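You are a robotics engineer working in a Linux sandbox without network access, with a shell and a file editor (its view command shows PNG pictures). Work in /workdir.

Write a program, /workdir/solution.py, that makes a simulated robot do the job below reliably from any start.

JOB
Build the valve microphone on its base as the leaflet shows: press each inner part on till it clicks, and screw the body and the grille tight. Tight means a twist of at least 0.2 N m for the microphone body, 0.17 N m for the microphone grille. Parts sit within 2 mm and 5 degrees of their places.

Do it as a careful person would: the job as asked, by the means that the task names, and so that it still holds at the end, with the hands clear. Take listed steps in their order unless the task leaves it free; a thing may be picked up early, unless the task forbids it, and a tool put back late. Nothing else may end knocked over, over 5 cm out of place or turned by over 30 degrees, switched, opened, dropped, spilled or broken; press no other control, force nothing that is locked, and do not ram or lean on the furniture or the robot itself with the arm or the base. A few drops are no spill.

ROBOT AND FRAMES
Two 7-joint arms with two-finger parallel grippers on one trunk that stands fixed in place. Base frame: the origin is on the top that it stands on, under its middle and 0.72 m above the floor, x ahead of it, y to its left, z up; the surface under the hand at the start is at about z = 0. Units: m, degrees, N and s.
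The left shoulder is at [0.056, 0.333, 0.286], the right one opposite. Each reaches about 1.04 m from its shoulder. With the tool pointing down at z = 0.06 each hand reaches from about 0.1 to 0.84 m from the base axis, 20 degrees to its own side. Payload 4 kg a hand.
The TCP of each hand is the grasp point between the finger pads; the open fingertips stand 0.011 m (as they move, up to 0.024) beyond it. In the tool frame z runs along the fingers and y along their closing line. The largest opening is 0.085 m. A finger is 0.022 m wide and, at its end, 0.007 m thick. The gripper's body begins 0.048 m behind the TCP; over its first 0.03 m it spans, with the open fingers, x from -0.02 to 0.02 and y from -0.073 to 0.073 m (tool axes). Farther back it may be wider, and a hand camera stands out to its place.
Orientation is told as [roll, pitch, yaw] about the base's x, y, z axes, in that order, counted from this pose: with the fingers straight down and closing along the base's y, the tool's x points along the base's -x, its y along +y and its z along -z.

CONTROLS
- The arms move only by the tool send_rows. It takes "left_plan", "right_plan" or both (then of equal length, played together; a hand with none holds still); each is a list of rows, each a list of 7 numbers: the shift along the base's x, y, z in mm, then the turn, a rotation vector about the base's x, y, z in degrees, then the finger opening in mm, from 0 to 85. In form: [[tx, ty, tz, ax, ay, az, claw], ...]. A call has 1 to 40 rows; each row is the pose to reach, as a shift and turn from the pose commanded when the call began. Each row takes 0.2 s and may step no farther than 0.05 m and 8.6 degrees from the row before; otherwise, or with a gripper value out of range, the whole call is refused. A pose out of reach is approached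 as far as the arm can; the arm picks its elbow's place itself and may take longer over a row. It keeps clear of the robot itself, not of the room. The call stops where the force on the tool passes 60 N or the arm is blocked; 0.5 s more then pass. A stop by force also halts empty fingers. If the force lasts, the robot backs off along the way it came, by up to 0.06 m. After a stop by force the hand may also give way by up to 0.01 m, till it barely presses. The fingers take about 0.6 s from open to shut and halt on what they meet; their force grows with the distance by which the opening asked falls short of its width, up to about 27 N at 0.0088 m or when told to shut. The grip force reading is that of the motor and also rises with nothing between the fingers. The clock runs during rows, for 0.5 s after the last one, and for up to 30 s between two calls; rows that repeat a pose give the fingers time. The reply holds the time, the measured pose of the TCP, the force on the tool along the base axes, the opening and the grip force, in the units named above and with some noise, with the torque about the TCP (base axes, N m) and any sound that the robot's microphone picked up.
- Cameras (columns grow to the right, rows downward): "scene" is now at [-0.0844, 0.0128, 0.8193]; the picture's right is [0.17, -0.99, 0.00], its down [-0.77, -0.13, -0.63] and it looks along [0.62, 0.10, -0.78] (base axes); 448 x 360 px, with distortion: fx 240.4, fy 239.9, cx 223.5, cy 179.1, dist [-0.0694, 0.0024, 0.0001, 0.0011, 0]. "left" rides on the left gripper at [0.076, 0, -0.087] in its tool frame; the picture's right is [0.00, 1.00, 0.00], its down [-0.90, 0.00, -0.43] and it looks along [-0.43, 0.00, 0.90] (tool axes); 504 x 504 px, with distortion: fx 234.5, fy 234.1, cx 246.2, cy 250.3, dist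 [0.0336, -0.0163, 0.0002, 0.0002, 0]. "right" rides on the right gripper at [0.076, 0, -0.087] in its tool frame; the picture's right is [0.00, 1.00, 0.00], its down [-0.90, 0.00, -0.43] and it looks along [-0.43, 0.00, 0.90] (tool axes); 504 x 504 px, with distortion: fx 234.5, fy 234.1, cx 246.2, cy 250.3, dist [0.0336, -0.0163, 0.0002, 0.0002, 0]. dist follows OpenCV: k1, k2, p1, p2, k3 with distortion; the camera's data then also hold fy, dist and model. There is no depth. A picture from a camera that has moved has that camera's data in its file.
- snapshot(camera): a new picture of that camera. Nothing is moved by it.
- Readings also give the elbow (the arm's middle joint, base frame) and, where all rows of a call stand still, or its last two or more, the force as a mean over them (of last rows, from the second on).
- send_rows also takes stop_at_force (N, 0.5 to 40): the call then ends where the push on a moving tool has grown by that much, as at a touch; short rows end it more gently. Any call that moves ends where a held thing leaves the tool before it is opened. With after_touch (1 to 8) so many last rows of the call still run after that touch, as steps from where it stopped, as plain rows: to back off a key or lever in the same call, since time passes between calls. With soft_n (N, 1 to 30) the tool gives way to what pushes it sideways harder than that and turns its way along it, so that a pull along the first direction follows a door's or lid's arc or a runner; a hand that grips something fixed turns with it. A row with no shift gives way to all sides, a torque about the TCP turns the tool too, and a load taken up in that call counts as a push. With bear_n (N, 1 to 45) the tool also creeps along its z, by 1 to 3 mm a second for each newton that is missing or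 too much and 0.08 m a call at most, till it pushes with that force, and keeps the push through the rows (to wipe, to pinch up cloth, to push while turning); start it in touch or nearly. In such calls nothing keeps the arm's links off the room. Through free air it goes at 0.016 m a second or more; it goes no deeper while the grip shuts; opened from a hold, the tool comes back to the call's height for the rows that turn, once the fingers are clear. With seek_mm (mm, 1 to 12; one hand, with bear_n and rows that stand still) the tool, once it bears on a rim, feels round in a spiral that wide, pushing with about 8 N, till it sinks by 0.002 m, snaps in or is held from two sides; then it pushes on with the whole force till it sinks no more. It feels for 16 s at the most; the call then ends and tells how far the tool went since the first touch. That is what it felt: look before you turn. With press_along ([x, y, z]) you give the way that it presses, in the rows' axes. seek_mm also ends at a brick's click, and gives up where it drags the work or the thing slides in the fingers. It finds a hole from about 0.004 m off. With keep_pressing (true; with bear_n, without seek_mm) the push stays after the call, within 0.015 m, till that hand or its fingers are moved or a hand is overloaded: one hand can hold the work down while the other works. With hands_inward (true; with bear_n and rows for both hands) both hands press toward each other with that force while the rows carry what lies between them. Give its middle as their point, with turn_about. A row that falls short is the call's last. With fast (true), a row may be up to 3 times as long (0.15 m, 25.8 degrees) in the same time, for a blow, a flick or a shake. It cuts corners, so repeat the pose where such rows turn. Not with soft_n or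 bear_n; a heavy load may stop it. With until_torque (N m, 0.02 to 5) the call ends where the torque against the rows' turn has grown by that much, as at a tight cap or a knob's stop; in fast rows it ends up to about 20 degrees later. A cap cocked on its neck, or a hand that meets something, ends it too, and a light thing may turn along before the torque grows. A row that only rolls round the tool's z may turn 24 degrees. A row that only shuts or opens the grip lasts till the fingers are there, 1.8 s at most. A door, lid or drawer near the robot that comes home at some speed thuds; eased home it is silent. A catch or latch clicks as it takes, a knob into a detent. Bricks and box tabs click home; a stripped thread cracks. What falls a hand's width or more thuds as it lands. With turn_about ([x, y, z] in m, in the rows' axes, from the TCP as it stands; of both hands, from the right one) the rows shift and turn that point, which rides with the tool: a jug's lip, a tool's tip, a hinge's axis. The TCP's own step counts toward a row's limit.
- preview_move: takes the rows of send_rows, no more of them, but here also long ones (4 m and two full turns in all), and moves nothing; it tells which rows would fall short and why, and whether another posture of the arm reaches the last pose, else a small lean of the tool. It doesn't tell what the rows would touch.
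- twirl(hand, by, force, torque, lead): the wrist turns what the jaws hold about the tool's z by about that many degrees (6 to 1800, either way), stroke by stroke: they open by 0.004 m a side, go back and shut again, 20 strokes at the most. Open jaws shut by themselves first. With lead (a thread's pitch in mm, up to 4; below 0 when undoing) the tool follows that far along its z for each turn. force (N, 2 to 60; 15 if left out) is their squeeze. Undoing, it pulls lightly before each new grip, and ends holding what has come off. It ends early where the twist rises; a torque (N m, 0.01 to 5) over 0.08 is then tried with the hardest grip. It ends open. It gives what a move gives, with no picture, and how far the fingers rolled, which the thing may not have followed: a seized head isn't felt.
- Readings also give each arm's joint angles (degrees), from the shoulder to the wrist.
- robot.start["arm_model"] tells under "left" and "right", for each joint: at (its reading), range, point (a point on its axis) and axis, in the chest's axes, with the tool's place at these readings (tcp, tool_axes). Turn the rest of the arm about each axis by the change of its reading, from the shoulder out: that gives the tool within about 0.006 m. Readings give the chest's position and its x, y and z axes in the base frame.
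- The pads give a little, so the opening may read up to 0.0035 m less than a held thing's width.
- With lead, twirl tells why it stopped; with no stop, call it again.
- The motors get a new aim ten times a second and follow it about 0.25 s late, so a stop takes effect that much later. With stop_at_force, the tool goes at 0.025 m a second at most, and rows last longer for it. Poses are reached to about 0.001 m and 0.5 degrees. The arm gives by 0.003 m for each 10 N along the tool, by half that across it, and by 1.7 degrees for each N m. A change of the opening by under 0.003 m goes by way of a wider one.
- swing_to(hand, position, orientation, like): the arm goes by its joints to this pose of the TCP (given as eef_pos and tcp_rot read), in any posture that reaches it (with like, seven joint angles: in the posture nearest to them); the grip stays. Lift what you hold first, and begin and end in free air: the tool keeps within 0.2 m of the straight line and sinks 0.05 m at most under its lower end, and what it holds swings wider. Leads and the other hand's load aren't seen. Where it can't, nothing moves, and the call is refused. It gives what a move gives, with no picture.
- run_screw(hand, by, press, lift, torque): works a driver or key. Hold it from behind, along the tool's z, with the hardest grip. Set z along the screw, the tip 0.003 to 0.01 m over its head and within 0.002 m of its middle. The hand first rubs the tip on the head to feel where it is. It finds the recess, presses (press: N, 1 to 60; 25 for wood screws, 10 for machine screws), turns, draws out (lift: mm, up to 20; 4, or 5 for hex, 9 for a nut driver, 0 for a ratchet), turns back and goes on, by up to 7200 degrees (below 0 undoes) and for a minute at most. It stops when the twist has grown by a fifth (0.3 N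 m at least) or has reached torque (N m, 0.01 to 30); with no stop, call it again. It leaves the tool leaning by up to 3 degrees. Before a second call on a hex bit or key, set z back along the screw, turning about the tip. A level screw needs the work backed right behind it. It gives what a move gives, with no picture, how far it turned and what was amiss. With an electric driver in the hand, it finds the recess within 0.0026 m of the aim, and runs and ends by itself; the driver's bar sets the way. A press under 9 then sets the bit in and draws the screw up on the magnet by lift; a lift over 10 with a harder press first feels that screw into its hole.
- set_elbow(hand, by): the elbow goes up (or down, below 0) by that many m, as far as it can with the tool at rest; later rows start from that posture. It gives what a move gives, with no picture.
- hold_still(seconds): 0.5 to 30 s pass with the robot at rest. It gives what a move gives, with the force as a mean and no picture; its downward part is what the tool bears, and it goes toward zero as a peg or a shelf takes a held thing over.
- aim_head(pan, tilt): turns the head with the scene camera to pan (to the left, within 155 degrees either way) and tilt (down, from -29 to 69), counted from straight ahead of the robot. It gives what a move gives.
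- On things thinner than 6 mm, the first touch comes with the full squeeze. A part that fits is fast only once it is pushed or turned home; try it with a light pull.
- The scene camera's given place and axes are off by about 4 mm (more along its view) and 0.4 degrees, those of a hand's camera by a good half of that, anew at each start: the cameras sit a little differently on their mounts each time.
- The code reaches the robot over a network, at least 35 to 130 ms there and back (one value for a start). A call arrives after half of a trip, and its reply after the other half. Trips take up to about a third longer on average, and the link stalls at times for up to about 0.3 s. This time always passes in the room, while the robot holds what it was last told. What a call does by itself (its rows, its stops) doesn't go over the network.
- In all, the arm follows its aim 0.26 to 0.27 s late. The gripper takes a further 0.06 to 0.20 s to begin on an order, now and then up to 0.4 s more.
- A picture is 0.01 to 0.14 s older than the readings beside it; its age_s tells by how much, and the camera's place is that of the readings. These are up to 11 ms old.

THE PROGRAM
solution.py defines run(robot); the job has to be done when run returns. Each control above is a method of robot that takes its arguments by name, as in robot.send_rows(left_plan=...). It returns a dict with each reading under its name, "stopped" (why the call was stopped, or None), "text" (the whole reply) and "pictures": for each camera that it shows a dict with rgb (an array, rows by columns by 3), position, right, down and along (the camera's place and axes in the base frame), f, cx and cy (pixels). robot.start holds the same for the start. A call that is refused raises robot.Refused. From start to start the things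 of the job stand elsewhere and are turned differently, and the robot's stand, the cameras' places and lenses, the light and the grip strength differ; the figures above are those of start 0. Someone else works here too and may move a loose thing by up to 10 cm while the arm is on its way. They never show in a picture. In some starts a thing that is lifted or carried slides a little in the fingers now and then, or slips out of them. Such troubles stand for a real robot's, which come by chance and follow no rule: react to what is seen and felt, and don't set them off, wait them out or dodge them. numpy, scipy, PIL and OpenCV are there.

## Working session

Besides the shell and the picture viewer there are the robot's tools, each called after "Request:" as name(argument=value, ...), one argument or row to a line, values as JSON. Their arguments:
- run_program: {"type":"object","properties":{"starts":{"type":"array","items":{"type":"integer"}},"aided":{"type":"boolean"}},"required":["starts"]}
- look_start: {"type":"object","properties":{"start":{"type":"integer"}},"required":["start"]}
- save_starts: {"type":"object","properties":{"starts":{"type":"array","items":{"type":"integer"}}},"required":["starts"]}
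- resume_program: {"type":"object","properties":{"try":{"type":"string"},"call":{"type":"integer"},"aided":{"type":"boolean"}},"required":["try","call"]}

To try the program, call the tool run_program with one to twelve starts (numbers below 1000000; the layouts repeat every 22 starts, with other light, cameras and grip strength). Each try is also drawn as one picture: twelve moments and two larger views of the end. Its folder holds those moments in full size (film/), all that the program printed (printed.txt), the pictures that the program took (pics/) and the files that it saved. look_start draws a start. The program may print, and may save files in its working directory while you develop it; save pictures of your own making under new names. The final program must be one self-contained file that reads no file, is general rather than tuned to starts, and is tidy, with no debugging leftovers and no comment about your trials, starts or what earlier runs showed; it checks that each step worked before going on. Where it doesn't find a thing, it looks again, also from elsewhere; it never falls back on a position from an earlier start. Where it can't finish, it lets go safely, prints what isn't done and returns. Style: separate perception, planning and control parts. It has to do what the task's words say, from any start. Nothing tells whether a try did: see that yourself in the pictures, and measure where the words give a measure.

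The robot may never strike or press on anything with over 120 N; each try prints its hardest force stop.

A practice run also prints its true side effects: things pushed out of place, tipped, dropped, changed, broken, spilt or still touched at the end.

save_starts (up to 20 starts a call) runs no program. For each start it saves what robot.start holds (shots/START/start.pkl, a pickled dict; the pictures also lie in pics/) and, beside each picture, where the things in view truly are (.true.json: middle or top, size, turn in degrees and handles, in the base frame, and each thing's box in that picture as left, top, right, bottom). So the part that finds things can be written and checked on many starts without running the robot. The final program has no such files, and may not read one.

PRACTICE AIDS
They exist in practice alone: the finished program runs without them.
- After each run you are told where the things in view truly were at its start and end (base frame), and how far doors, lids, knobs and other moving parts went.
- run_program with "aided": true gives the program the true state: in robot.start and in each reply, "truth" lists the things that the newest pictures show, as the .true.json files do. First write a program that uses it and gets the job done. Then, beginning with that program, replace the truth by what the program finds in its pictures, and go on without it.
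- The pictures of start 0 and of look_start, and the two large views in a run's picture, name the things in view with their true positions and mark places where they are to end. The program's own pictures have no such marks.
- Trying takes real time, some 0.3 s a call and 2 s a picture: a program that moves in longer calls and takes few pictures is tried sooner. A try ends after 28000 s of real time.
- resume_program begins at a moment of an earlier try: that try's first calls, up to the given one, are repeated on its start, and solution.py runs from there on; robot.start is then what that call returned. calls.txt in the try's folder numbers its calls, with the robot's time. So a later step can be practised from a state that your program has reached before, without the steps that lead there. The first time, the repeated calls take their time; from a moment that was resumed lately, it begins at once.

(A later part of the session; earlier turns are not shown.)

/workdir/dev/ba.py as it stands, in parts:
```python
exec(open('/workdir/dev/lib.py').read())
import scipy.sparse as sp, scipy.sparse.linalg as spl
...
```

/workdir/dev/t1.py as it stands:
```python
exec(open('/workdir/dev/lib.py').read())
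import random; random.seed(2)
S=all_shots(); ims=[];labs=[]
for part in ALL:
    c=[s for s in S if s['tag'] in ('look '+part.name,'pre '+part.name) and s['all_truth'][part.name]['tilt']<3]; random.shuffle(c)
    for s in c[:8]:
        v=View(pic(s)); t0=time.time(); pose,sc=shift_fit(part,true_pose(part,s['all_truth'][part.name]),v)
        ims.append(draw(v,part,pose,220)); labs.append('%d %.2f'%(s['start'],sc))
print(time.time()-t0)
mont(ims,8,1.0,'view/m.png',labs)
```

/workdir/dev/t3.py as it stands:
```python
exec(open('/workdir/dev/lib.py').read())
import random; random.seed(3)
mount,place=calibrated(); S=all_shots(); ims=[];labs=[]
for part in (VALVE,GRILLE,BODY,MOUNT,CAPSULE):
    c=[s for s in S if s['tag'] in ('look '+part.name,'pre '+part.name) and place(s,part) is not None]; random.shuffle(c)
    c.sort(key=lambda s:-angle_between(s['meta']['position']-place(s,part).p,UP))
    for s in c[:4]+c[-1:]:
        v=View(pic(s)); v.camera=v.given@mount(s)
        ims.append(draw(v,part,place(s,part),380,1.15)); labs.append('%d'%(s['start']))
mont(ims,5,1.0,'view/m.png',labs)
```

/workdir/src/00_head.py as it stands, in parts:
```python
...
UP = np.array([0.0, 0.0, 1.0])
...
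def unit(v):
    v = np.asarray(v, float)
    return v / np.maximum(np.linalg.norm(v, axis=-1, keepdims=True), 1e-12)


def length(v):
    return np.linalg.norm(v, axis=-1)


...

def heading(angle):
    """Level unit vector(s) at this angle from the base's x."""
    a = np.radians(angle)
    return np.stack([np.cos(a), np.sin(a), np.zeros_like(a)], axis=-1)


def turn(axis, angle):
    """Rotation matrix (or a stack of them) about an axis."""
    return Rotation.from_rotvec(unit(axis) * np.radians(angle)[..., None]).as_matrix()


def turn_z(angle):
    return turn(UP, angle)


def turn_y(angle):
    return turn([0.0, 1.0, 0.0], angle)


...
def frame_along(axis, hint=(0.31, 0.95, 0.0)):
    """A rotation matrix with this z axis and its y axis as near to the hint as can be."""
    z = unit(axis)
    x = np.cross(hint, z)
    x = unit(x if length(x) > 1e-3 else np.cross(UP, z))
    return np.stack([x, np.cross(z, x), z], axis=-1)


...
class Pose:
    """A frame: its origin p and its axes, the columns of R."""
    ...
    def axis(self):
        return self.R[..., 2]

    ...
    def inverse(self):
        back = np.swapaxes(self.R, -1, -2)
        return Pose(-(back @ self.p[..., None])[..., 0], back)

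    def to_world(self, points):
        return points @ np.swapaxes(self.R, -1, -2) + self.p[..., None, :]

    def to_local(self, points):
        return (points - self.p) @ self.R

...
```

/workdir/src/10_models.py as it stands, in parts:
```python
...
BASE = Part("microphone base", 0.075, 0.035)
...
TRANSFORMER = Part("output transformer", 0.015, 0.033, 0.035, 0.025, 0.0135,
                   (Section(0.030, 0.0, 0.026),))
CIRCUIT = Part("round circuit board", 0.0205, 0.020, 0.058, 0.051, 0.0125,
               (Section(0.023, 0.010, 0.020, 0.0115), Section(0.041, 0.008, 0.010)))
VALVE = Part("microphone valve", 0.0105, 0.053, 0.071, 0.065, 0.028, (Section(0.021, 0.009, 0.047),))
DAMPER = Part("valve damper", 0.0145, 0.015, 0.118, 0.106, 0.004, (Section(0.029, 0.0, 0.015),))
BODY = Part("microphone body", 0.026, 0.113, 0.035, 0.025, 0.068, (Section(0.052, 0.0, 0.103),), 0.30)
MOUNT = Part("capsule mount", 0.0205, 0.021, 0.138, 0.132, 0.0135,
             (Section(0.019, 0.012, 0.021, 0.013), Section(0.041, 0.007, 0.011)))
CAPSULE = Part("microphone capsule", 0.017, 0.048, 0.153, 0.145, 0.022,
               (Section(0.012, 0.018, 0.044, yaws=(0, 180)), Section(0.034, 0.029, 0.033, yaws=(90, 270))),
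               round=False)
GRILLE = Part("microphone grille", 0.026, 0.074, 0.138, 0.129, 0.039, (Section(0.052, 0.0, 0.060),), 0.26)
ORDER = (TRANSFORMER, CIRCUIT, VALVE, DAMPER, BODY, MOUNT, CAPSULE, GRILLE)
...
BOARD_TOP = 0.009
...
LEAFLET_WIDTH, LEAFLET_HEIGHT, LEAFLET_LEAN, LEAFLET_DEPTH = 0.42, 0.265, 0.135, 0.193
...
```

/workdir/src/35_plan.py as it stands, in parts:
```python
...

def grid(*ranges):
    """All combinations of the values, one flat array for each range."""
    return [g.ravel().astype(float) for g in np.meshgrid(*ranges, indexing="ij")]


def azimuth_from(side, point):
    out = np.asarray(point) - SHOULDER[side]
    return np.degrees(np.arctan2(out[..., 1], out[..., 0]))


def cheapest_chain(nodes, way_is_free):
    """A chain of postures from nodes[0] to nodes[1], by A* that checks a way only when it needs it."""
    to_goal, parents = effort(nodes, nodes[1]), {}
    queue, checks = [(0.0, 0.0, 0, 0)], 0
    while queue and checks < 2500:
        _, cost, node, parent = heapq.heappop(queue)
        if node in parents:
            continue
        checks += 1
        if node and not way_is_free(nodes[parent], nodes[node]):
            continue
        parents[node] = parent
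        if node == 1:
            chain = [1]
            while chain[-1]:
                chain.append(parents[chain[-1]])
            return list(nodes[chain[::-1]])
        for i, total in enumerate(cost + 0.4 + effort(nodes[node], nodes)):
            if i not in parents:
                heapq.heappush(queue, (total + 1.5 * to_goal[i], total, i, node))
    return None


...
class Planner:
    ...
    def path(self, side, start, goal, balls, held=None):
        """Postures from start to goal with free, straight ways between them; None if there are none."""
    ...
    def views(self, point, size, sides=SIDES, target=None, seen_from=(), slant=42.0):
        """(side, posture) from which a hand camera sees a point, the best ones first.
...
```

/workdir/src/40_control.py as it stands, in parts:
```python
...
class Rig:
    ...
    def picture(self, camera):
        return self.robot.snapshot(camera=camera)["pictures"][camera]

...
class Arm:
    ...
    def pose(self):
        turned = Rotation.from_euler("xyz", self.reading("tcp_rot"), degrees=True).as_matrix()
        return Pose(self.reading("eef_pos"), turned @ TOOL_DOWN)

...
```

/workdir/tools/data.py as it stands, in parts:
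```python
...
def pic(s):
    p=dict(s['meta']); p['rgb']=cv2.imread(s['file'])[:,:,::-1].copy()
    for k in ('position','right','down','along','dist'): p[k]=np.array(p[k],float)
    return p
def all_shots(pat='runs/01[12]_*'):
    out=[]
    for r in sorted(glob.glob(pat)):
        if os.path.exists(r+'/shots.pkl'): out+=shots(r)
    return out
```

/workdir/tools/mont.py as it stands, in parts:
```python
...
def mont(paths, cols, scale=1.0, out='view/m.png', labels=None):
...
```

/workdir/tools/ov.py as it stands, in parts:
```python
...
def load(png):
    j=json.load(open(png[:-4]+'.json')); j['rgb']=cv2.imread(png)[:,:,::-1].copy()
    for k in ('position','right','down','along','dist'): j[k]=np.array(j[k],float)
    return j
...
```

```bash
cd /workdir && cat > dev/gmm.py <<'EOF'
import pickle, numpy as np, cv2
D,_=pickle.load(open('/workdir/dev/colours.pkl','rb')); rng=np.random.default_rng(0)
cat=np.concatenate
A=D['all']
G=dict(table=D['table'],wood=D['wood'],paper=D['paper'],dark=A[(A[:,0]<-0.75)&(np.hypot(A[:,1],A[:,2])>0.05)],slate=D['slate'][np.hypot(D['slate'][:,1]-0.08,D['slate'][:,2]-0.08)<0.08],
       blue=D['blue'],white=cat([D['white'],D['cream']]),green=D['green'],anode=cat([D['pins'],D['anode']]),steel=cat([D['cap'],D['dome']]),
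       red=D['red'][D['red'][:,1]>0.2],beige=D['beige'],brass=D['brass'][D['brass'][:,2]<-0.15],orange=D['orange'][D['orange'][:,1]>0.2],mesh=D['mesh'])
K=dict(table=3,wood=3,paper=1,dark=2,slate=2,blue=4,white=3,green=4,anode=2,steel=3,red=3,beige=3,brass=3,orange=4,mesh=2)
def em(X,k,floor):
    best=None
    for trial in range(6):
        m=X[rng.choice(len(X),k)]; s=np.tile(X.std(0),(k,1)); w=np.ones(k)/k
        for it in range(60):
            p=w*np.exp(-0.5*(((X[:,None]-m)/s)**2).sum(-1))/s.prod(1); tot=p.sum(1)+0.03; r=p/tot[:,None]; n=r.sum(0)+1e-6
            w=n/n.sum(); m=r.T@X/n[:,None]; s=np.sqrt(np.einsum('nk,nkd->kd',r,(X[:,None]-m)**2)/n[:,None]+floor**2)
        if best is None or np.log(tot).mean()>best[0]: best=(np.log(tot).mean(),w,m,s)
    return best
out='PALETTE = {\n'
for name,X in G.items():
    X=X[rng.choice(len(X),min(len(X),5000),replace=False)].astype(float)
    ll,w,m,s=em(X,K[name],np.array([0.1,0.006,0.006]) if name=='table' else np.array([0.1,0.012,0.012]))
    rows=['(%d, %d, %d, %d, %d, %d, %d)'%(max(1,round(w[i]*100)),*np.round(m[i]*100),*np.ceil(s[i]*100*1.05)) for i in np.argsort(-w)]
    lines=[', '.join(rows[i:i+2]) for i in range(0,len(rows),2)]
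    out+='    "%s": [%s],\n'%(name,(',\n'+' '*(9+len(name))).join(lines))
out+='}\n'; print(out); open('/workdir/dev/palette.py','w').write(out)
im=np.full((900,1800,3),30,np.uint8); cols=np.random.default_rng(5).integers(70,255,(20,3)).tolist()
for (name,X),c in zip(G.items(),cols):
    X=X[rng.choice(len(X),700)]
    for x in X: cv2.circle(im,(int(300+x[1]*400),int(300-x[2]*400)),1,c,-1); cv2.circle(im,(int(1250+x[1]*2000),int(400-x[2]*2000)),1,c,-1) if abs(x[1])<0.27 and x[1]>-0.17 else 0
    m=np.median(X,0); cv2.putText(im,name,(int(300+m[1]*400),int(300-m[2]*400)),0,0.5,(255,255,255)); cv2.putText(im,name,(int(1250+m[1]*2000),int(400-m[2]*2000)),0,0.7,(255,255,255),2)
cv2.imwrite('/workdir/view/m.png',cv2.resize(im,None,fx=0.8,fy=0.8,interpolation=cv2.INTER_AREA))
EOF
python3 dev/gmm.py
```

```text
PALETTE = {
    "table": [(87, -6, 0, 0, 20, 1, 1), (7, -58, 1, 0, 22, 2, 2),
              (5, -43, 8, 3, 54, 3, 5)],
    "wood": [(82, 10, 24, -28, 20, 2, 4), (13, -40, 27, -29, 34, 3, 5),
             (5, -65, 16, -8, 52, 6, 11)],
    "paper": [(100, 22, 10, 1, 19, 2, 2)],
    "dark": [(54, -158, 11, 6, 64, 18, 20), (46, -98, 7, 7, 23, 3, 3)],
    "slate": [(92, -75, 8, 8, 27, 2, 3), (8, -114, 6, 7, 41, 4, 4)],
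    "blue": [(36, -68, -6, 29, 56, 6, 7), (27, -105, -19, 45, 51, 7, 8),
             (19, -83, 1, 9, 43, 7, 8), (17, -47, -29, 54, 17, 6, 4)],
    "white": [(40, 22, 7, 1, 27, 4, 4), (39, -52, 6, -5, 44, 6, 12),
              (21, -92, -8, -7, 37, 13, 28)],
    "green": [(52, -56, -11, -25, 38, 21, 17), (27, -71, -48, -40, 26, 12, 7),
              (11, -11, -1, -5, 25, 7, 6), (10, -157, -37, -44, 40, 23, 13)],
    "anode": [(88, -83, 6, -4, 36, 5, 4), (12, -76, 14, -10, 49, 9, 13)],
    "steel": [(56, -18, 9, 7, 37, 3, 3), (38, -64, 7, 0, 43, 6, 7),
              (7, 56, 3, 11, 15, 3, 3)],
    "red": [(42, -42, 105, -10, 21, 6, 3), (29, -47, 76, -4, 33, 22, 4),
            (29, -131, 104, -16, 38, 21, 8)],
    "beige": [(52, -52, 11, -12, 30, 5, 5), (28, 14, 12, -7, 27, 2, 3),
              (20, -106, 19, -25, 41, 4, 6)],
    "brass": [(53, -66, 24, -67, 33, 6, 19), (30, -102, 34, -89, 31, 6, 15),
              (18, -47, 15, -29, 40, 5, 10)],
    "orange": [(41, -45, 60, -79, 32, 4, 13), (29, -24, 53, -52, 24, 4, 11),
               (16, -115, 76, -111, 30, 10, 24), (14, -36, 42, -32, 47, 8, 10)],
    "mesh": [(81, -61, 3, -1, 30, 4, 3), (19, -56, 20, -16, 30, 6, 10)],
}
```

View /workdir/view/m.png

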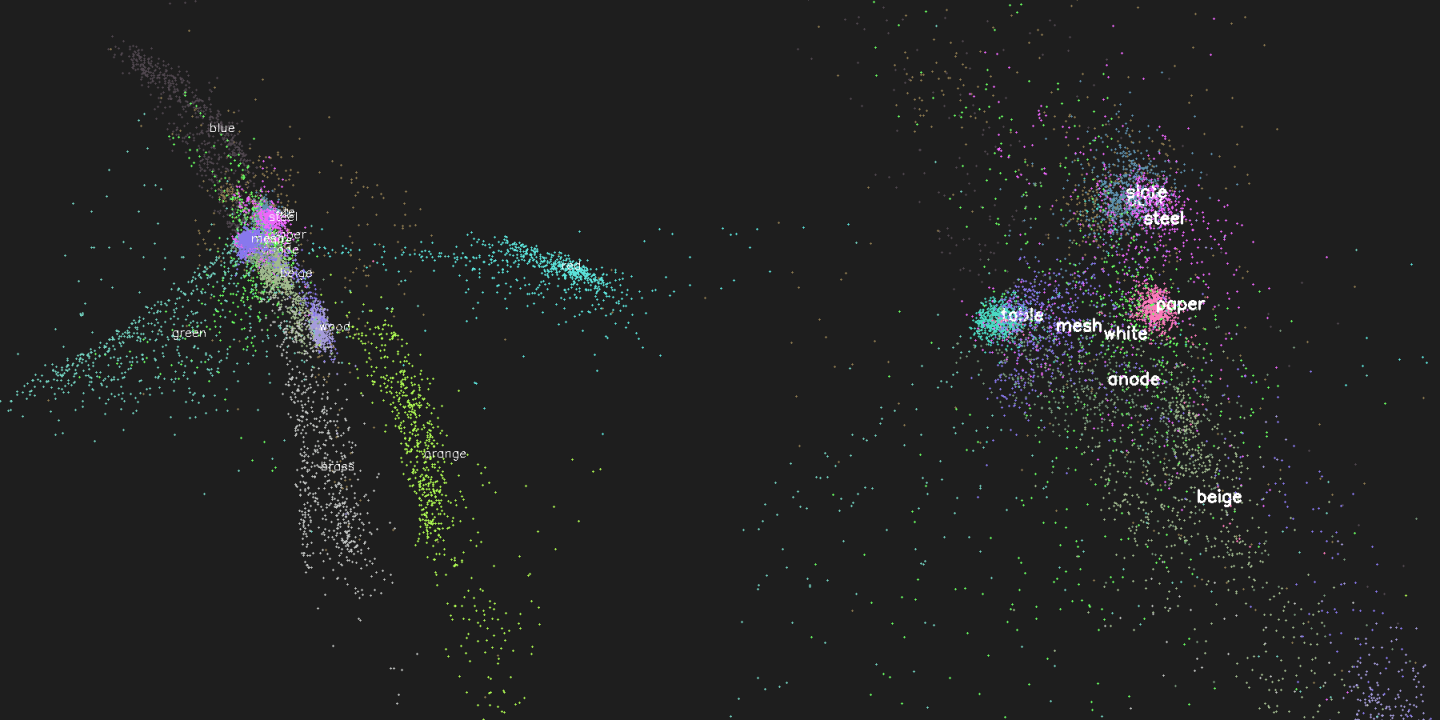

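```bash
cd /workdir && cat > src/20_looks.py <<'EOF'


# =====================================================================================
# Perception: what things look like
# =====================================================================================

# A colour is the mean of log(R, G, B), log(R/G) and log(B/G), each less that of the table's mat.
# A material is a mixture of blobs: (weight, the three means, the three spreads), all in hundredths.
PALETTE = {
    "mat": [(85, -4, 0, 0, 20, 1.3, 1.3), (12, -55, 1, 0, 25, 2, 2), (3, -110, 1, 1, 30, 2.5, 2.5)],
    "wood": [(82, 10, 24, -28, 20, 2.5, 4), (18, -45, 27, -29, 36, 3, 5)],
    "paper": [(70, 22, 10, 1, 19, 2, 2), (30, -50, 9, -2, 40, 3, 4)],
    "dark": [(54, -158, 11, 6, 64, 18, 20), (46, -98, 7, 7, 23, 3, 3)],
    "slate": [(92, -75, 8, 8, 27, 2, 3), (8, -114, 6, 7, 41, 4, 4)],
    "blue": [(36, -68, -6, 29, 56, 6, 7), (27, -105, -19, 45, 51, 7, 8), (19, -83, 1, 9, 43, 7, 8),
             (17, -47, -29, 54, 17, 6, 4)],
    "white": [(40, 22, 7, 1, 27, 4, 4), (39, -52, 6, -5, 44, 6, 12), (21, -92, -8, -7, 37, 13, 28)],
    "green": [(52, -56, -11, -25, 38, 21, 17), (27, -71, -48, -40, 26, 12, 7), (11, -11, -1, -5, 25, 7, 6),
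              (10, -157, -37, -44, 40, 23, 13)],
    "anode": [(88, -83, 6, -4, 36, 5, 4), (12, -76, 14, -10, 49, 9, 13)],
    "steel": [(56, -18, 9, 7, 37, 3, 3), (38, -64, 7, 0, 43, 6, 7), (7, 56, 3, 11, 15, 3, 3)],
    "red": [(42, -42, 105, -10, 21, 6, 3), (29, -47, 76, -4, 33, 22, 4), (29, -131, 104, -16, 38, 21, 8)],
    "beige": [(52, -52, 11, -12, 30, 5, 5), (28, 14, 12, -7, 27, 2, 3), (20, -106, 19, -25, 41, 4, 6)],
    "brass": [(53, -66, 24, -67, 33, 6, 19), (30, -102, 34, -89, 31, 6, 15), (18, -47, 15, -29, 40, 5, 10)],
    "orange": [(41, -45, 60, -79, 32, 4, 13), (29, -24, 53, -52, 24, 4, 11), (16, -115, 76, -111, 30, 10, 24),
               (14, -36, 42, -32, 47, 8, 10)],
    "mesh": [(81, -61, 3, -1, 30, 4, 3), (19, -56, 20, -16, 30, 6, 10)],
}
MATERIALS = list(PALETTE)
UNKNOWN = -1
COMMONNESS = np.array([{"mat": 0.7, "wood": 0.12, "paper": 0.03, "dark": 0.04}.get(name, 0.01)
                       for name in MATERIALS], np.float32)


def likelihoods(colours):
    """How likely these colours (3, rows, columns) are for each material."""
    result = np.zeros((len(MATERIALS),) + colours.shape[1:], np.float32)
    for plane, blobs in zip(result, PALETTE.values()):
        for blob in np.array(blobs, np.float32) / 100:
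            square = np.sum(((colours - blob[1:4, None, None]) / blob[4:, None, None]) ** 2, axis=0)
            plane += blob[0] / blob[4:].prod() * np.exp(-0.5 * np.minimum(square, 80))
    return result + 0.15


class Lathe:
    """A turned solid. Its outline runs outward, up and inward through (radius mm, height mm, material)."""

    def __init__(self, *outline, at=Pose(np.zeros(3), np.eye(3))):
        self.at = at
        self.corners = np.array([corner[:2] for corner in outline], float) / 1000
        self.materials = np.array([MATERIALS.index(c[2]) if len(c) > 2 else UNKNOWN for c in outline[1:]])
        self.spans = np.diff(self.corners, axis=0)
        self.normals = unit(self.spans[:, ::-1] * [1, -1])

    def lowest(self, poses):
        """The height of its lowest point when its part has these poses."""
        frames = poses @ self.at
        rise = frames.axis[..., 2:]
        heights = rise * self.corners[:, 1] - np.sqrt(np.maximum(1 - rise ** 2, 0.0)) * self.corners[:, 0]
        return frames.p[..., 2] + heights.min(axis=-1)

    def cast(self, eye, rays):
        """How far each ray goes till it meets the solid, and the material that it meets."""
        o, d = self.at.to_local(eye), (rays @ self.at.R)[:, None]
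        (r0, z0), (dr, dz) = self.corners[:-1].T, self.spans.T
        rise, slope = r0 * dz + (o[2] - z0) * dr, d[..., 2] * dr
        a = dz ** 2 * np.sum(d[..., :2] ** 2, axis=-1) - slope ** 2
        b = dz ** 2 * (d[..., :2] @ o[:2]) - rise * slope
        root = np.sqrt(np.maximum(b ** 2 - a * (dz ** 2 * (o[:2] @ o[:2]) - rise ** 2), 0.0))
        t = np.stack([-b - root, -b + root]) / np.where(a == 0, 1e-30, a)
        r, z = np.hypot(o[0] + t * d[..., 0], o[1] + t * d[..., 1]) - r0, o[2] + t * d[..., 2] - z0
        share = np.clip((r * dr + z * dz) / (dr ** 2 + dz ** 2), 0.0, 1.0)
        t = np.where(np.hypot(r - share * dr, z - share * dz) < 1e-5, t, np.inf).min(axis=0)
        return t.min(axis=1), self.materials[t.argmin(axis=1)]

    def edges(self, eye, spacing):
        """Points and directions along its rims and outlines as seen from the eye, hidden ones too."""
        o = self.at.to_local(eye)
        away, azimuth = np.hypot(o[0], o[1]) + 1e-9, np.degrees(np.arctan2(o[1], o[0]))
        # A face is turned to the eye where its normal's radial part * cos(angle from the eye) > limit.
        limit = (np.sum(self.normals * self.corners[:-1], axis=1) - self.normals[:, 1] * o[2]) / away
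        known = self.materials != UNKNOWN
        points, directions = [], []
        for i, (r, z) in enumerate(self.corners[:-1]):
            if r > 0:
                angles = np.linspace(0.0, 360.0, int(2 * np.pi * r / spacing) + 4, endpoint=False)
                below, above = (self.normals[j, 0] * np.cos(np.radians(angles)) > limit[j] for j in (i - 1, i))
                marked = (known[i - 1] and known[i] and self.materials[i - 1] != self.materials[i]
                          or self.normals[i - 1] @ self.normals[i] < 0.6)
                angles = azimuth + angles[(below != above) | (below & marked)]
                points.append(r * heading(angles) + z * UP)
                directions.append(heading(angles + 90))
            if abs(limit[i]) < self.normals[i, 0]:
                count = int(length(self.spans[i]) / spacing) + 1
                line = self.corners[i] + (np.arange(count)[:, None] + 0.5) / count * self.spans[i]
                for sign in (1, -1):
                    out = heading(azimuth + sign * np.degrees(np.arccos(limit[i] / self.normals[i, 0])))
                    points.append(line[:, :1] * out + line[:, 1:] * UP)
                    directions.append(np.tile(unit(self.spans[i] @ [out, UP]), (count, 1)))
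        return self.at.to_world(np.concatenate(points)), np.concatenate(directions) @ self.at.R.T


SHAPES = {
    BASE: [Lathe((0, 0), (75, 0), (75, 12, "dark"), (45, 12, "slate"), (0, 12))],
    TRANSFORMER: [Lathe((0, 0), (15, 0, "blue"), (15, 11.5, "blue"), (15, 16.5, "white"), (15, 26, "blue"),
                        (5, 26, "blue"), (5, 33, "white"), (0, 33, "white"))],
    CIRCUIT: [Lathe((0, 0), (9, 0, "white"), (9, 8.5, "white"), (20.5, 8.5, "green"), (20.5, 10.2, "green"),
                    (11.5, 10.2, "green"), (11.5, 20.2, "white"), (7.2, 20.2, "white"), (7.2, 10.2, "white"),
                    (0, 10.2, "green"))],
    VALVE: [Lathe((0, 0), (6.3, 0, "anode"), (6.3, 15, "anode"), (7.3, 15, "anode"), (7.3, 41.5, "anode"),
                  (9.7, 41.5, "steel"), (9.7, 50, "steel"), (7, 51.7, "steel"), (0, 52.5, "steel"))],
    DAMPER: [Lathe((3.8, 12), (10.6, 12, "red"), (10.6, 0, "red"), (14.5, 0, "red"), (14.5, 14.5, "red"),
                   (3.8, 14.5, "red"), (3.8, 12, "red"))],
    BODY: [Lathe((22, 0), (26, 0, "beige"), (26, 103, "beige"), (22, 103, "beige"), (22, 113, "brass"),
                 (17.8, 113, "beige"), (17.8, 103, "beige"), (22, 103, "beige"), (22, 0, "beige"))],
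    MOUNT: [Lathe((0, 0), (17.5, 0, "orange"), (17.5, 6, "orange"), (20.5, 6, "orange"), (20.5, 10, "orange"),
                  (9.5, 10, "orange"), (9.5, 21, "orange"), (5, 21, "orange"), (5, 12, "orange"),
                  (0, 12, "orange"))],
    CAPSULE: [Lathe((0, 0), (6, 0, "steel"), (6, 16, "steel"), (0, 16, "steel")),
              Lathe((0, -6), (17, -6, "brass"), (17, 6, "brass"), (0, 6, "brass"),
                    at=Pose(0.031 * UP, turn([1.0, 0.0, 0.0], 90.0)))],
    GRILLE: [Lathe((0, 0), (25.8, 0, "mesh"), (25.8, 66, "mesh"), (23.8, 70.8, "mesh"), (14, 73, "steel"),
                   (0, 74, "steel"))],
}


def lowest(part, poses):
    return np.min([lathe.lowest(poses) for lathe in SHAPES[part]], axis=0)


def cast(part, eye, rays):
    depths, materials = zip(*(lathe.cast(eye, rays) for lathe in SHAPES[part]))
    return np.min(depths, axis=0), np.choose(np.argmin(depths, axis=0), materials)
EOF
cat > src/22_views.py <<'EOF'


# =====================================================================================
# Perception: pictures
# =====================================================================================

CUBE = np.array(list(itertools.product((-1.0, 0.0, 1.0), repeat=3)))


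def sample(image, pixels):
    """The image's values at pixels (..., 2); nothing outside of it."""
    flat = np.ascontiguousarray(pixels, np.float32).reshape(-1, pixels.shape[-2], 2)
    return cv2.remap(image, flat, None, cv2.INTER_LINEAR).reshape(pixels.shape[:-1] + image.shape[2:])


@dataclass
class Camera:
    """A pinhole camera; its frame's axes are the picture's right, down and along."""
    pose: Pose
    focal: np.ndarray
    centre: np.ndarray
    size: tuple

    def project(self, points):
        local = self.pose.to_local(points)
        return local[..., :2] / np.maximum(local[..., 2:], 1e-4) * self.focal + self.centre

    def on_table(self, pixels, height=0.0):
        """Where the rays through these pixels come down to a height."""
        rays = np.c_[(pixels - self.centre) / self.focal, np.ones(len(pixels))] @ self.pose.R.T
        return self.pose.p + rays * (height - self.pose.p[2]) / np.minimum(rays[:, 2:], -1e-3)

    def silhouette(self, solids):
        """The pixels covered by convex solids, each given by its corners."""
        mask = np.zeros(self.size[::-1], np.uint8)
        for corners in solids:
            if np.any(self.pose.to_local(corners)[:, 2] > 0.02):
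                outline = cv2.convexHull(np.clip(self.project(corners), -3e4, 3e4).astype(np.float32))
                cv2.fillConvexPoly(mask, np.round(outline * 4).astype(np.int32), 1, shift=2)
        return mask > 0


def mat_colour(colours):
    """The colour of the table's grey-green mat among these colours (n, 3); None if it is scarce."""
    light, red, blue = colours.T
    likely = colours[(light > 4.1) & (np.abs(red + 0.015) < 0.095) & (np.abs(blue + 0.145) < 0.105)]
    if len(likely) < 200:
        return None
    counts, reds, blues = np.histogram2d(likely[:, 1], likely[:, 2], 20)
    i, j = np.unravel_index(ndimage.gaussian_filter(counts, 1.0).argmax(), counts.shape)
    middle = np.array([0.0, reds[i:i + 2].mean(), blues[j:j + 2].mean()])
    return np.median(likely[length(likely[:, 1:] - middle[1:]) < 0.035], axis=0)


def edge_field(rgb):
    """For each pixel (cos 2a, sin 2a) of the edge's normal, scaled by its share of the strongest edge near."""
    opponents = np.float32([[1 / 3, 1, -0.35], [1 / 3, -1, -0.35], [1 / 3, 0, 0.7]])
    smooth = cv2.transform(cv2.GaussianBlur(rgb, (0, 0), 0.9), opponents.T)
    gx, gy = (cv2.Scharr(smooth, -1, *order, scale=1 / 32) for order in ((1, 0), (0, 1)))
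    xx, yy, xy = (np.einsum("ijk,ijk->ij", a, b) for a, b in ((gx, gx), (gy, gy), (gx, gy)))
    strongest = cv2.GaussianBlur(cv2.dilate(xx + yy, np.ones((5, 5))), (0, 0), 1.0)
    return np.dstack([xx - yy, 2 * xy]) / (strongest + (1.0 + 0.012 * smooth[..., 0]) ** 2)[..., None]


class View:
    """A picture made ready for matching: its edges and, for each material, the evidence from -1 to 1."""

    def __init__(self, picture, mount, covers, mat_colours):
        """mount corrects the camera's given pose; covers are solids whose pixels tell nothing;
        mat_colours are the mat's colours in this camera's pictures so far, and get this one's added."""
        axes = np.stack([unit(picture[name]) for name in ("right", "down", "along")], axis=1)
        self.given = Pose(np.array(picture["position"], float), axes)
        self.camera = camera = Camera(self.given @ mount, np.array([picture["f"], picture["fy"]]),
                                      np.array([picture["cx"], picture["cy"]]), picture["rgb"].shape[1::-1])
        lens = np.c_[np.diag(np.r_[camera.focal, 1.0])[:, :2], np.r_[camera.centre, 1.0]]
        maps = cv2.initUndistortRectifyMap(lens, np.array(picture["dist"], float), None, lens,
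                                           camera.size, cv2.CV_32FC1)
        rgb = cv2.remap(np.float32(picture["rgb"]), *maps, cv2.INTER_CUBIC, borderMode=cv2.BORDER_REPLICATE)
        logs = np.log(np.maximum(cv2.GaussianBlur(rgb, (0, 0), 0.7), 0.0) + 8.0)
        colours = np.stack([logs.mean(axis=2), logs[..., 0] - logs[..., 1], logs[..., 2] - logs[..., 1]])

        self.open = np.pad(~camera.silhouette(covers)[2:-2, 2:-2], 2)
        own = mat_colour(colours[:, self.open].T[::7])
        mat_colours += [] if own is None else [own]
        mat = np.median(mat_colours or [(4.9, 0.0, -0.14)], axis=0)
        if own is not None and length(own[1:] - mat[1:]) < 0.03:
            mat = own
        chances = likelihoods(colours - np.float32(mat)[:, None, None])
        overall = np.tensordot(COMMONNESS, chances, 1)
        self.evidence = np.int16(127 * self.open * (chances - overall) / (chances + overall))
        # The height of what is seen, where that is the bare mat or a board.
        self.floor = np.full(overall.shape, np.inf, np.float16)
        for name, height in (("wood", BOARD_TOP), ("mat", 0.0)):
            i = MATERIALS.index(name)
            self.floor[self.open & (COMMONNESS[i] * chances[i] > 0.5 * overall)] = height
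        self.edges = edge_field(rgb) * self.open[..., None]

    def evidence_at(self, materials, pixels):
        """The evidence for one material at each pixel."""
        width, height = self.camera.size
        inside = np.clip(pixels, 0, (width - 1, height - 1))
        inside[..., 1] += materials * height
        return sample(self.evidence.reshape(-1, width), inside) / 127

    def shows(self, points):
        return sample(np.uint8(self.open), self.camera.project(points)) > 0


# =====================================================================================
# Perception: matching shapes to pictures
# =====================================================================================


class Template:
    """Points on, around and along the edges of a part, as a view shows it in about this pose."""
    RAYS = 23

    def __init__(self, part, pose, view):
        eye, middle = pose.to_local(view.camera.pose.p), part.height / 2 * UP
        size = np.hypot(part.radius, part.height / 2)
        steps = np.linspace(-1.25, 1.25, self.RAYS) * size
        targets = middle + np.stack(grid(steps, steps), axis=-1) @ frame_along(middle - eye)[:, :2].T
        rays = unit(targets - eye)
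        depth, materials = cast(part, eye, rays)
        missed = np.isinf(depth)
        apart, nearest = ndimage.distance_transform_edt(missed.reshape(self.RAYS, -1), return_indices=True)
        materials = materials.reshape(self.RAYS, -1)[tuple(nearest)].ravel()
        inside, around = ~missed & (materials != UNKNOWN), missed & (apart.ravel() < 2.3)

        rims, ways = (np.concatenate(c) for c in zip(*(lathe.edges(eye, size / 8) for lathe in SHAPES[part])))
        seen = cast(part, eye, unit(rims - eye))[0] > length(rims - eye) - 0.001
        rims, ahead = rims[seen], rims[seen] + 1e-4 * ways[seen]
        du, dv = unit(view.camera.project(pose.to_world(ahead)) - view.camera.project(pose.to_world(rims))).T

        self.view, self.count = view, len(rims)
        self.points = np.float32(np.concatenate([rims, eye + depth[inside, None] * rays[inside], targets[around]]))
        self.normals = np.float32(np.c_[dv ** 2 - du ** 2, -2 * du * dv]) / len(rims)
        self.materials = np.r_[materials[inside], materials[around]]
        self.weights = np.r_[np.full(inside.sum(), 0.45 / inside.sum()), np.full(around.sum(), -0.2 / around.sum())]

    def scores(self, poses):
        """How well the picture bears out each of these poses: about 1 for a match, under 0.4 for none."""
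        camera = self.view.camera
        seen = camera.pose.inverse() @ poses
        local = np.float32(seen.R) @ self.points.T + np.float32(seen.p)[..., None]
        depth = np.maximum(local[:, 2], 1e-4)
        pixels = np.stack([local[:, i] / depth * np.float32(camera.focal[i]) + np.float32(camera.centre[i])
                           for i in (0, 1)], axis=-1)
        edges = sample(self.view.edges, pixels[:, :self.count]).reshape(len(pixels), -1) @ self.normals.ravel()
        return edges + self.view.evidence_at(self.materials, pixels[:, self.count:]) @ self.weights


def climb(score, spreads, rounds, samples):
    """The numbers near zero that score best, found by moving and shrinking a cloud of tries."""
    random, mean, shape = np.random.default_rng(0), np.zeros(len(spreads)), np.eye(len(spreads))
    for _ in range(rounds):
        tries = mean + np.r_[0 * mean[None], random.normal(size=(samples, len(mean)))] @ shape.T
        best = tries[np.argsort(-score(tries * spreads))[:samples // 8]]
        scatter = (best - mean).T @ (best - mean) / len(best)
        shape = np.linalg.cholesky(0.85 * scatter + 0.15 * shape @ shape.T)
        mean = np.average(best, axis=0, weights=np.arange(len(best), 0, -1))
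    return mean * spreads


@dataclass
class Match:
    pose: Pose
    scores: np.ndarray      # one for each view

    @property
    def score(self):
        return float(np.mean(self.scores))


def refine(part, pose, views, shift, lift=0.0, tilt=0.0, spin=0.0, rounds=8, samples=120):
    """The best match near a pose. The part may shift level, lift, tilt and spin by about so much."""
    templates = [Template(part, pose, view) for view in views]
    middle = part.middle(pose)

    def moved(changes):
        R = pose.R @ Rotation.from_rotvec(changes[:, 3:], degrees=True).as_matrix()
        return Pose(middle + changes[:, :3] - R[..., 2] * part.height / 2, R)

    def score(changes):
        poses = moved(changes)
        total = np.mean([template.scores(poses) for template in templates], axis=0)
        if lift and part is not BASE:
            bottom = lowest(part, poses)
            total -= 40 * np.maximum(-0.001 - bottom, 0) + 4 * np.maximum(bottom - BOARD_TOP, 0)
        return total

    spreads = np.array([shift, shift, lift, tilt, tilt, 0.0 if part.round else spin])
    free = np.eye(6)[spreads > 0]
    best = moved(climb(lambda x: score(x @ free), free @ spreads, rounds, samples)[None] @ free)
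    return Match(best[0], np.array([template.scores(best)[0] for template in templates]))


def resting(part, R, middle, view, floor=0.0):
    """The part turned by R, resting on a floor, with its middle on the view's line to this point."""
    height = floor - lowest(part, Pose(-R[:, 2] * part.height / 2, R))
    place = view.camera.on_table(view.camera.project(middle[None]), height)[0]
    return Pose(place - R[:, 2] * part.height / 2, R)


def match_upright(part, middle, views, reach):
    """The best match with the part standing on the mat or a board, its middle within reach of this one."""
    floors = (0.0,) if part is BASE else (0.0, BOARD_TOP)
    yaws = (0.0,) if part.round else (0.0, 45.0, 90.0, 135.0)
    matches = []
    for floor in floors:
        rough = [refine(part, resting(part, turn_z(yaw), middle, views[-1], floor), views, reach, spin=15, rounds=5)
                 for yaw in yaws]
        matches.append(refine(part, max(rough, key=lambda m: m.score).pose, views, 0.0015, spin=5))
    return max(matches, key=lambda m: m.score)


def match_any_way(part, middle, views, reach):
    """The best match with the part turned any way, its middle within reach of this one."""
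    rings = ((0, 1), (25, 5), (55, 8), (90, 12), (125, 8), (155, 5), (180, 1))
    turns = [turn_z(360.0 * k / count) @ turn_y(float(tilt)) @ turn_z(spin) for tilt, count in rings
             for k in range(count) for spin in ((0.0,) if part.round else (0.0, 60.0, 120.0))]
    matches = [refine(part, resting(part, R, middle, views[-1], 0.002), views, reach, 0.003, rounds=4, samples=56)
               for R in turns]
    for keep, shift, angle in ((8, 0.003, 12), (3, 0.0015, 6), (1, 0.001, 3)):
        matches = [refine(part, match.pose, views, shift, shift, angle, 1.5 * angle)
                   for match in sorted(matches, key=lambda m: -m.score)[:keep]]
    return matches[0]
EOF
python3 - <<'EOF'
s=open('/workdir/src/35_plan.py').read()
g='''def grid(*ranges):
    """All combinations of the values, one flat array for each range."""
    return [g.ravel().astype(float) for g in np.meshgrid(*ranges, indexing="ij")]


'''
s=s.replace(g,'')
a=s.index('def azimuth_from'); b=s.index('def cheapest_chain'); s=s[:a]+s[b:]
open('/workdir/src/35_plan.py','w').write(s)
h=open('/workdir/src/00_head.py').read()
h=h.replace('def heading(angle):',g+'def heading(angle):')
open('/workdir/src/00_head.py','w').write(h)
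EOF
mv src/12_shapes.py dev/old_shapes.py; sed -i "s#src/12_shapes.py#dev/old_shapes.py#" dev/lib.py; cp dev/lib.py dev/lib_old.py
sed -i "s#dev/lib.py#dev/lib_old.py#" dev/t1.py dev/t2.py dev/t3.py dev/ba.py dev/collect.py
cat > dev/lib.py <<'EOF'
import os; os.environ['OPENBLAS_NUM_THREADS']='1'
import sys, os, pickle, time, glob; sys.path.insert(0,'/workdir/tools'); os.chdir('/workdir')
from data import *; from mont import mont
for _f in sorted(glob.glob('/workdir/src/*.py')): exec(compile(open(_f).read(),_f,'exec'))
cv2.setNumThreads(1)
np.set_printoptions(precision=2,suppress=True,linewidth=200)
ALL=(BASE,)+ORDER; BYNAME={p.name:p for p in ALL}; EYE=Pose(np.zeros(3),np.eye(3))
def true_pose(part, t):
    c = np.array(t['centre'], float)
    if t['tilt'] < 3:
        return Pose(np.r_[c[:2], 0.009 if t['foot_top_z'][0] > 0.005 else 0.0], turn_z(float(t['yaw'])))
    R = turn_z(float(t['yaw'])) @ turn_y(float(t['tilt']))
    return Pose(c - R[:, 2] * part.height / 2, R)
def true_leaflet(T):
    t=T.get('microphone leaflet')
    if t is None: return None
    R = turn_z(t['yaw'] - 90.0); return Pose(np.r_[t['centre'][:2], 0] + R[:, 0] * LEAFLET_DEPTH / 2, R)
def undist(p):
    K=np.array([[p['f'],0,p['cx']],[0,p['fy'],p['cy']],[0,0,1]]); return cv2.undistort(p['rgb'],K,np.array(p['dist'],float))
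def draw(view,rgb,part,pose,size=250,span=1.35,tpl=True,gamma=0.7):
    cam=view.camera; c=part.middle(pose); uv=cam.project(c); d=cam.pose.to_local(c)[2]
    r=cam.focal[0]*np.hypot(part.radius,part.height/2)*span/d*(length(c-cam.pose.p)/d)**0.7; k=size/2/r
    M=np.array([[k,0,size/2-uv[0]*k],[0,k,size/2-uv[1]*k]])
    im=cv2.warpAffine(np.ascontiguousarray(rgb[:,:,::-1]),M,(size,size),flags=cv2.INTER_CUBIC)
    im=(255*(im/255.)**gamma).astype(np.uint8)
    if tpl:
        t=Template(part,pose,view)
        for u in cam.project(pose.to_world(t.points[:t.count]))@M[:,:2].T+M[:,2]: cv2.circle(im,(int(u[0]*16),int(u[1]*16)),14,(0,255,255),-1,cv2.LINE_AA,4)
    return im
def calibrated():
    mounts,inst=pickle.load(open('dev/ba.pkl','rb'))
    def mount(s):
        x=mounts.get((s['run'],s['camera']),np.zeros(7)); return Pose(x[:3],Rotation.from_rotvec(x[3:6]).as_matrix())
    def place(s,part):
        tp=true_pose(part,s['all_truth'][part.name]); k=(s['run'],part.name,tuple(np.round(tp.p[:2],2)))
        return Pose(*inst[k]) if k in inst and tp.tilt<3 else None
    return mount,place
EOF
cat > dev/t4.py <<'EOF'
exec(open('/workdir/dev/lib.py').read())
mount,place=calibrated(); S=all_shots(); rng=np.random.default_rng(0)
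import collections; R=collections.defaultdict(list); bad=[];labs=[]
for s in S:
    kind,_,name=s['tag'].partition(' ')
    if kind not in('look','pre','near'): continue
    part=BYNAME[name]; t=s['all_truth'][name]
    if t['tilt']>=3: continue
    p=pic(s); t0=time.time(); v=View(p,mount(s),[],[]); t1=time.time(); tp=true_pose(part,t)
    m=match_upright(part,part.middle(tp)+np.r_[rng.normal(0,0.004,2),0],[v],0.006); t2=time.time()
    e=(m.pose.p-tp.p)*1000; fz=refine(part,Pose(np.r_[tp.p[:2]+rng.normal(0,0.0015,2),tp.p[2]],tp.R),[v],0.002,spin=5); e2=(fz.pose.p-tp.p)*1000
    R[name,kind].append((m.score,length(e[:2]),abs(e[2])>4,length(e2),fz.score))
    if length(e)>2.5 or length(e2)>1.8: bad.append(draw(v,undist(p),part,m.pose,200)); labs.append('%d %s %.2f %.1f %.1f'%(s['start'],kind,m.score,length(e),length(e2)))
print(t1-t0,t2-t1)
for k in sorted(R): x=np.array(R[k]); print(k,len(x),'score min/med',x[:,0].min().round(2),np.median(x[:,0]).round(2),'err med/max',np.median(x[:,1]).round(1),x[:,1].max().round(1),'wrong floor',x[:,2].sum(),'known floor err',np.median(x[:,3]).round(1),x[:,3].max().round(1))
mont(bad,8,1.0,'view/m.png',labs)
EOF
time python3 dev/t4.py
```

```text
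0.17551159858703613 0.06061363220214844
('capsule mount', 'look') 9 score min/med 1.11 1.19 err med/max 1.0 2.0 wrong floor 0.0 known floor err 1.0 2.0
('capsule mount', 'pre') 9 score min/med 0.89 1.15 err med/max 0.9 1.7 wrong floor 0.0 known floor err 0.9 1.7
('microphone base', 'look') 48 score min/med 0.87 1.25 err med/max 0.9 1.8 wrong floor 0.0 known floor err 0.9 1.7
('microphone body', 'look') 12 score min/med 1.14 1.17 err med/max 0.8 1.8 wrong floor 0.0 known floor err 0.8 1.7
('microphone body', 'near') 4 score min/med 1.06 1.11 err med/max 0.6 0.7 wrong floor 0.0 known floor err 0.7 0.8
('microphone body', 'pre') 12 score min/med 0.99 1.09 err med/max 0.8 1.3 wrong floor 0.0 known floor err 0.7 1.2
('microphone capsule', 'look') 9 score min/med 0.78 1.03 err med/max 0.7 1.5 wrong floor 0.0 known floor err 0.8 1.5
('microphone capsule', 'pre') 9 score min/med 0.91 1.09 err med/max 0.6 1.8 wrong floor 0.0 known floor err 0.6 1.9
('microphone grille', 'look') 10 score min/med 0.81 1.0 err med/max 0.9 1.2 wrong floor 0.0 known floor err 0.9 1.2
('microphone grille', 'pre') 10 score min/med 0.71 0.85 err med/max 0.9 1.2 wrong floor 0.0 known floor err 0.9 1.2
('microphone valve', 'look') 17 score min/med 0.5 0.71 err med/max 6.6 10.2 wrong floor 9.0 known floor err 1.2 2.7
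('microphone valve', 'near') 7 score min/med 0.47 0.49 err med/max 2.2 6.1 wrong floor 1.0 known floor err 1.7 3.2
('microphone valve', 'pre') 17 score min/med 0.52 0.65 err med/max 2.4 5.4 wrong floor 6.0 known floor err 1.6 3.9
('output transformer', 'look') 14 score min/med 0.79 1.04 err med/max 1.0 10.1 wrong floor 2.0 known floor err 0.9 2.5
('output transformer', 'near') 10 score min/med 0.75 0.92 err med/max 0.9 5.6 wrong floor 2.0 known floor err 1.0 2.5
('output transformer', 'pre') 14 score min/med 0.94 1.03 err med/max 0.8 1.8 wrong floor 1.0 known floor err 0.8 1.5
('round circuit board', 'look') 14 score min/med 0.85 1.05 err med/max 0.9 9.2 wrong floor 2.0 known floor err 0.9 1.9
('round circuit board', 'near') 7 score min/med 0.79 0.99 err med/max 0.9 1.7 wrong floor 0.0 known floor err 0.9 1.7
('round circuit board', 'pre') 14 score min/med 0.84 0.99 err med/max 1.3 4.6 wrong floor 7.0 known floor err 0.8 1.9
('valve damper', 'look') 14 score min/med 1.25 1.29 err med/max 0.8 2.3 wrong floor 0.0 known floor err 0.8 2.3
('valve damper', 'near') 4 score min/med 1.16 1.33 err med/max 0.7 2.0 wrong floor 0.0 known floor err 0.7 1.9
('valve damper', 'pre') 14 score min/med 1.03 1.34 err med/max 0.7 1.1 wrong floor 0.0 known floor err 0.7 1.1
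real	1m22.749s
user	1m19.234s
sys	0m3.058s
```

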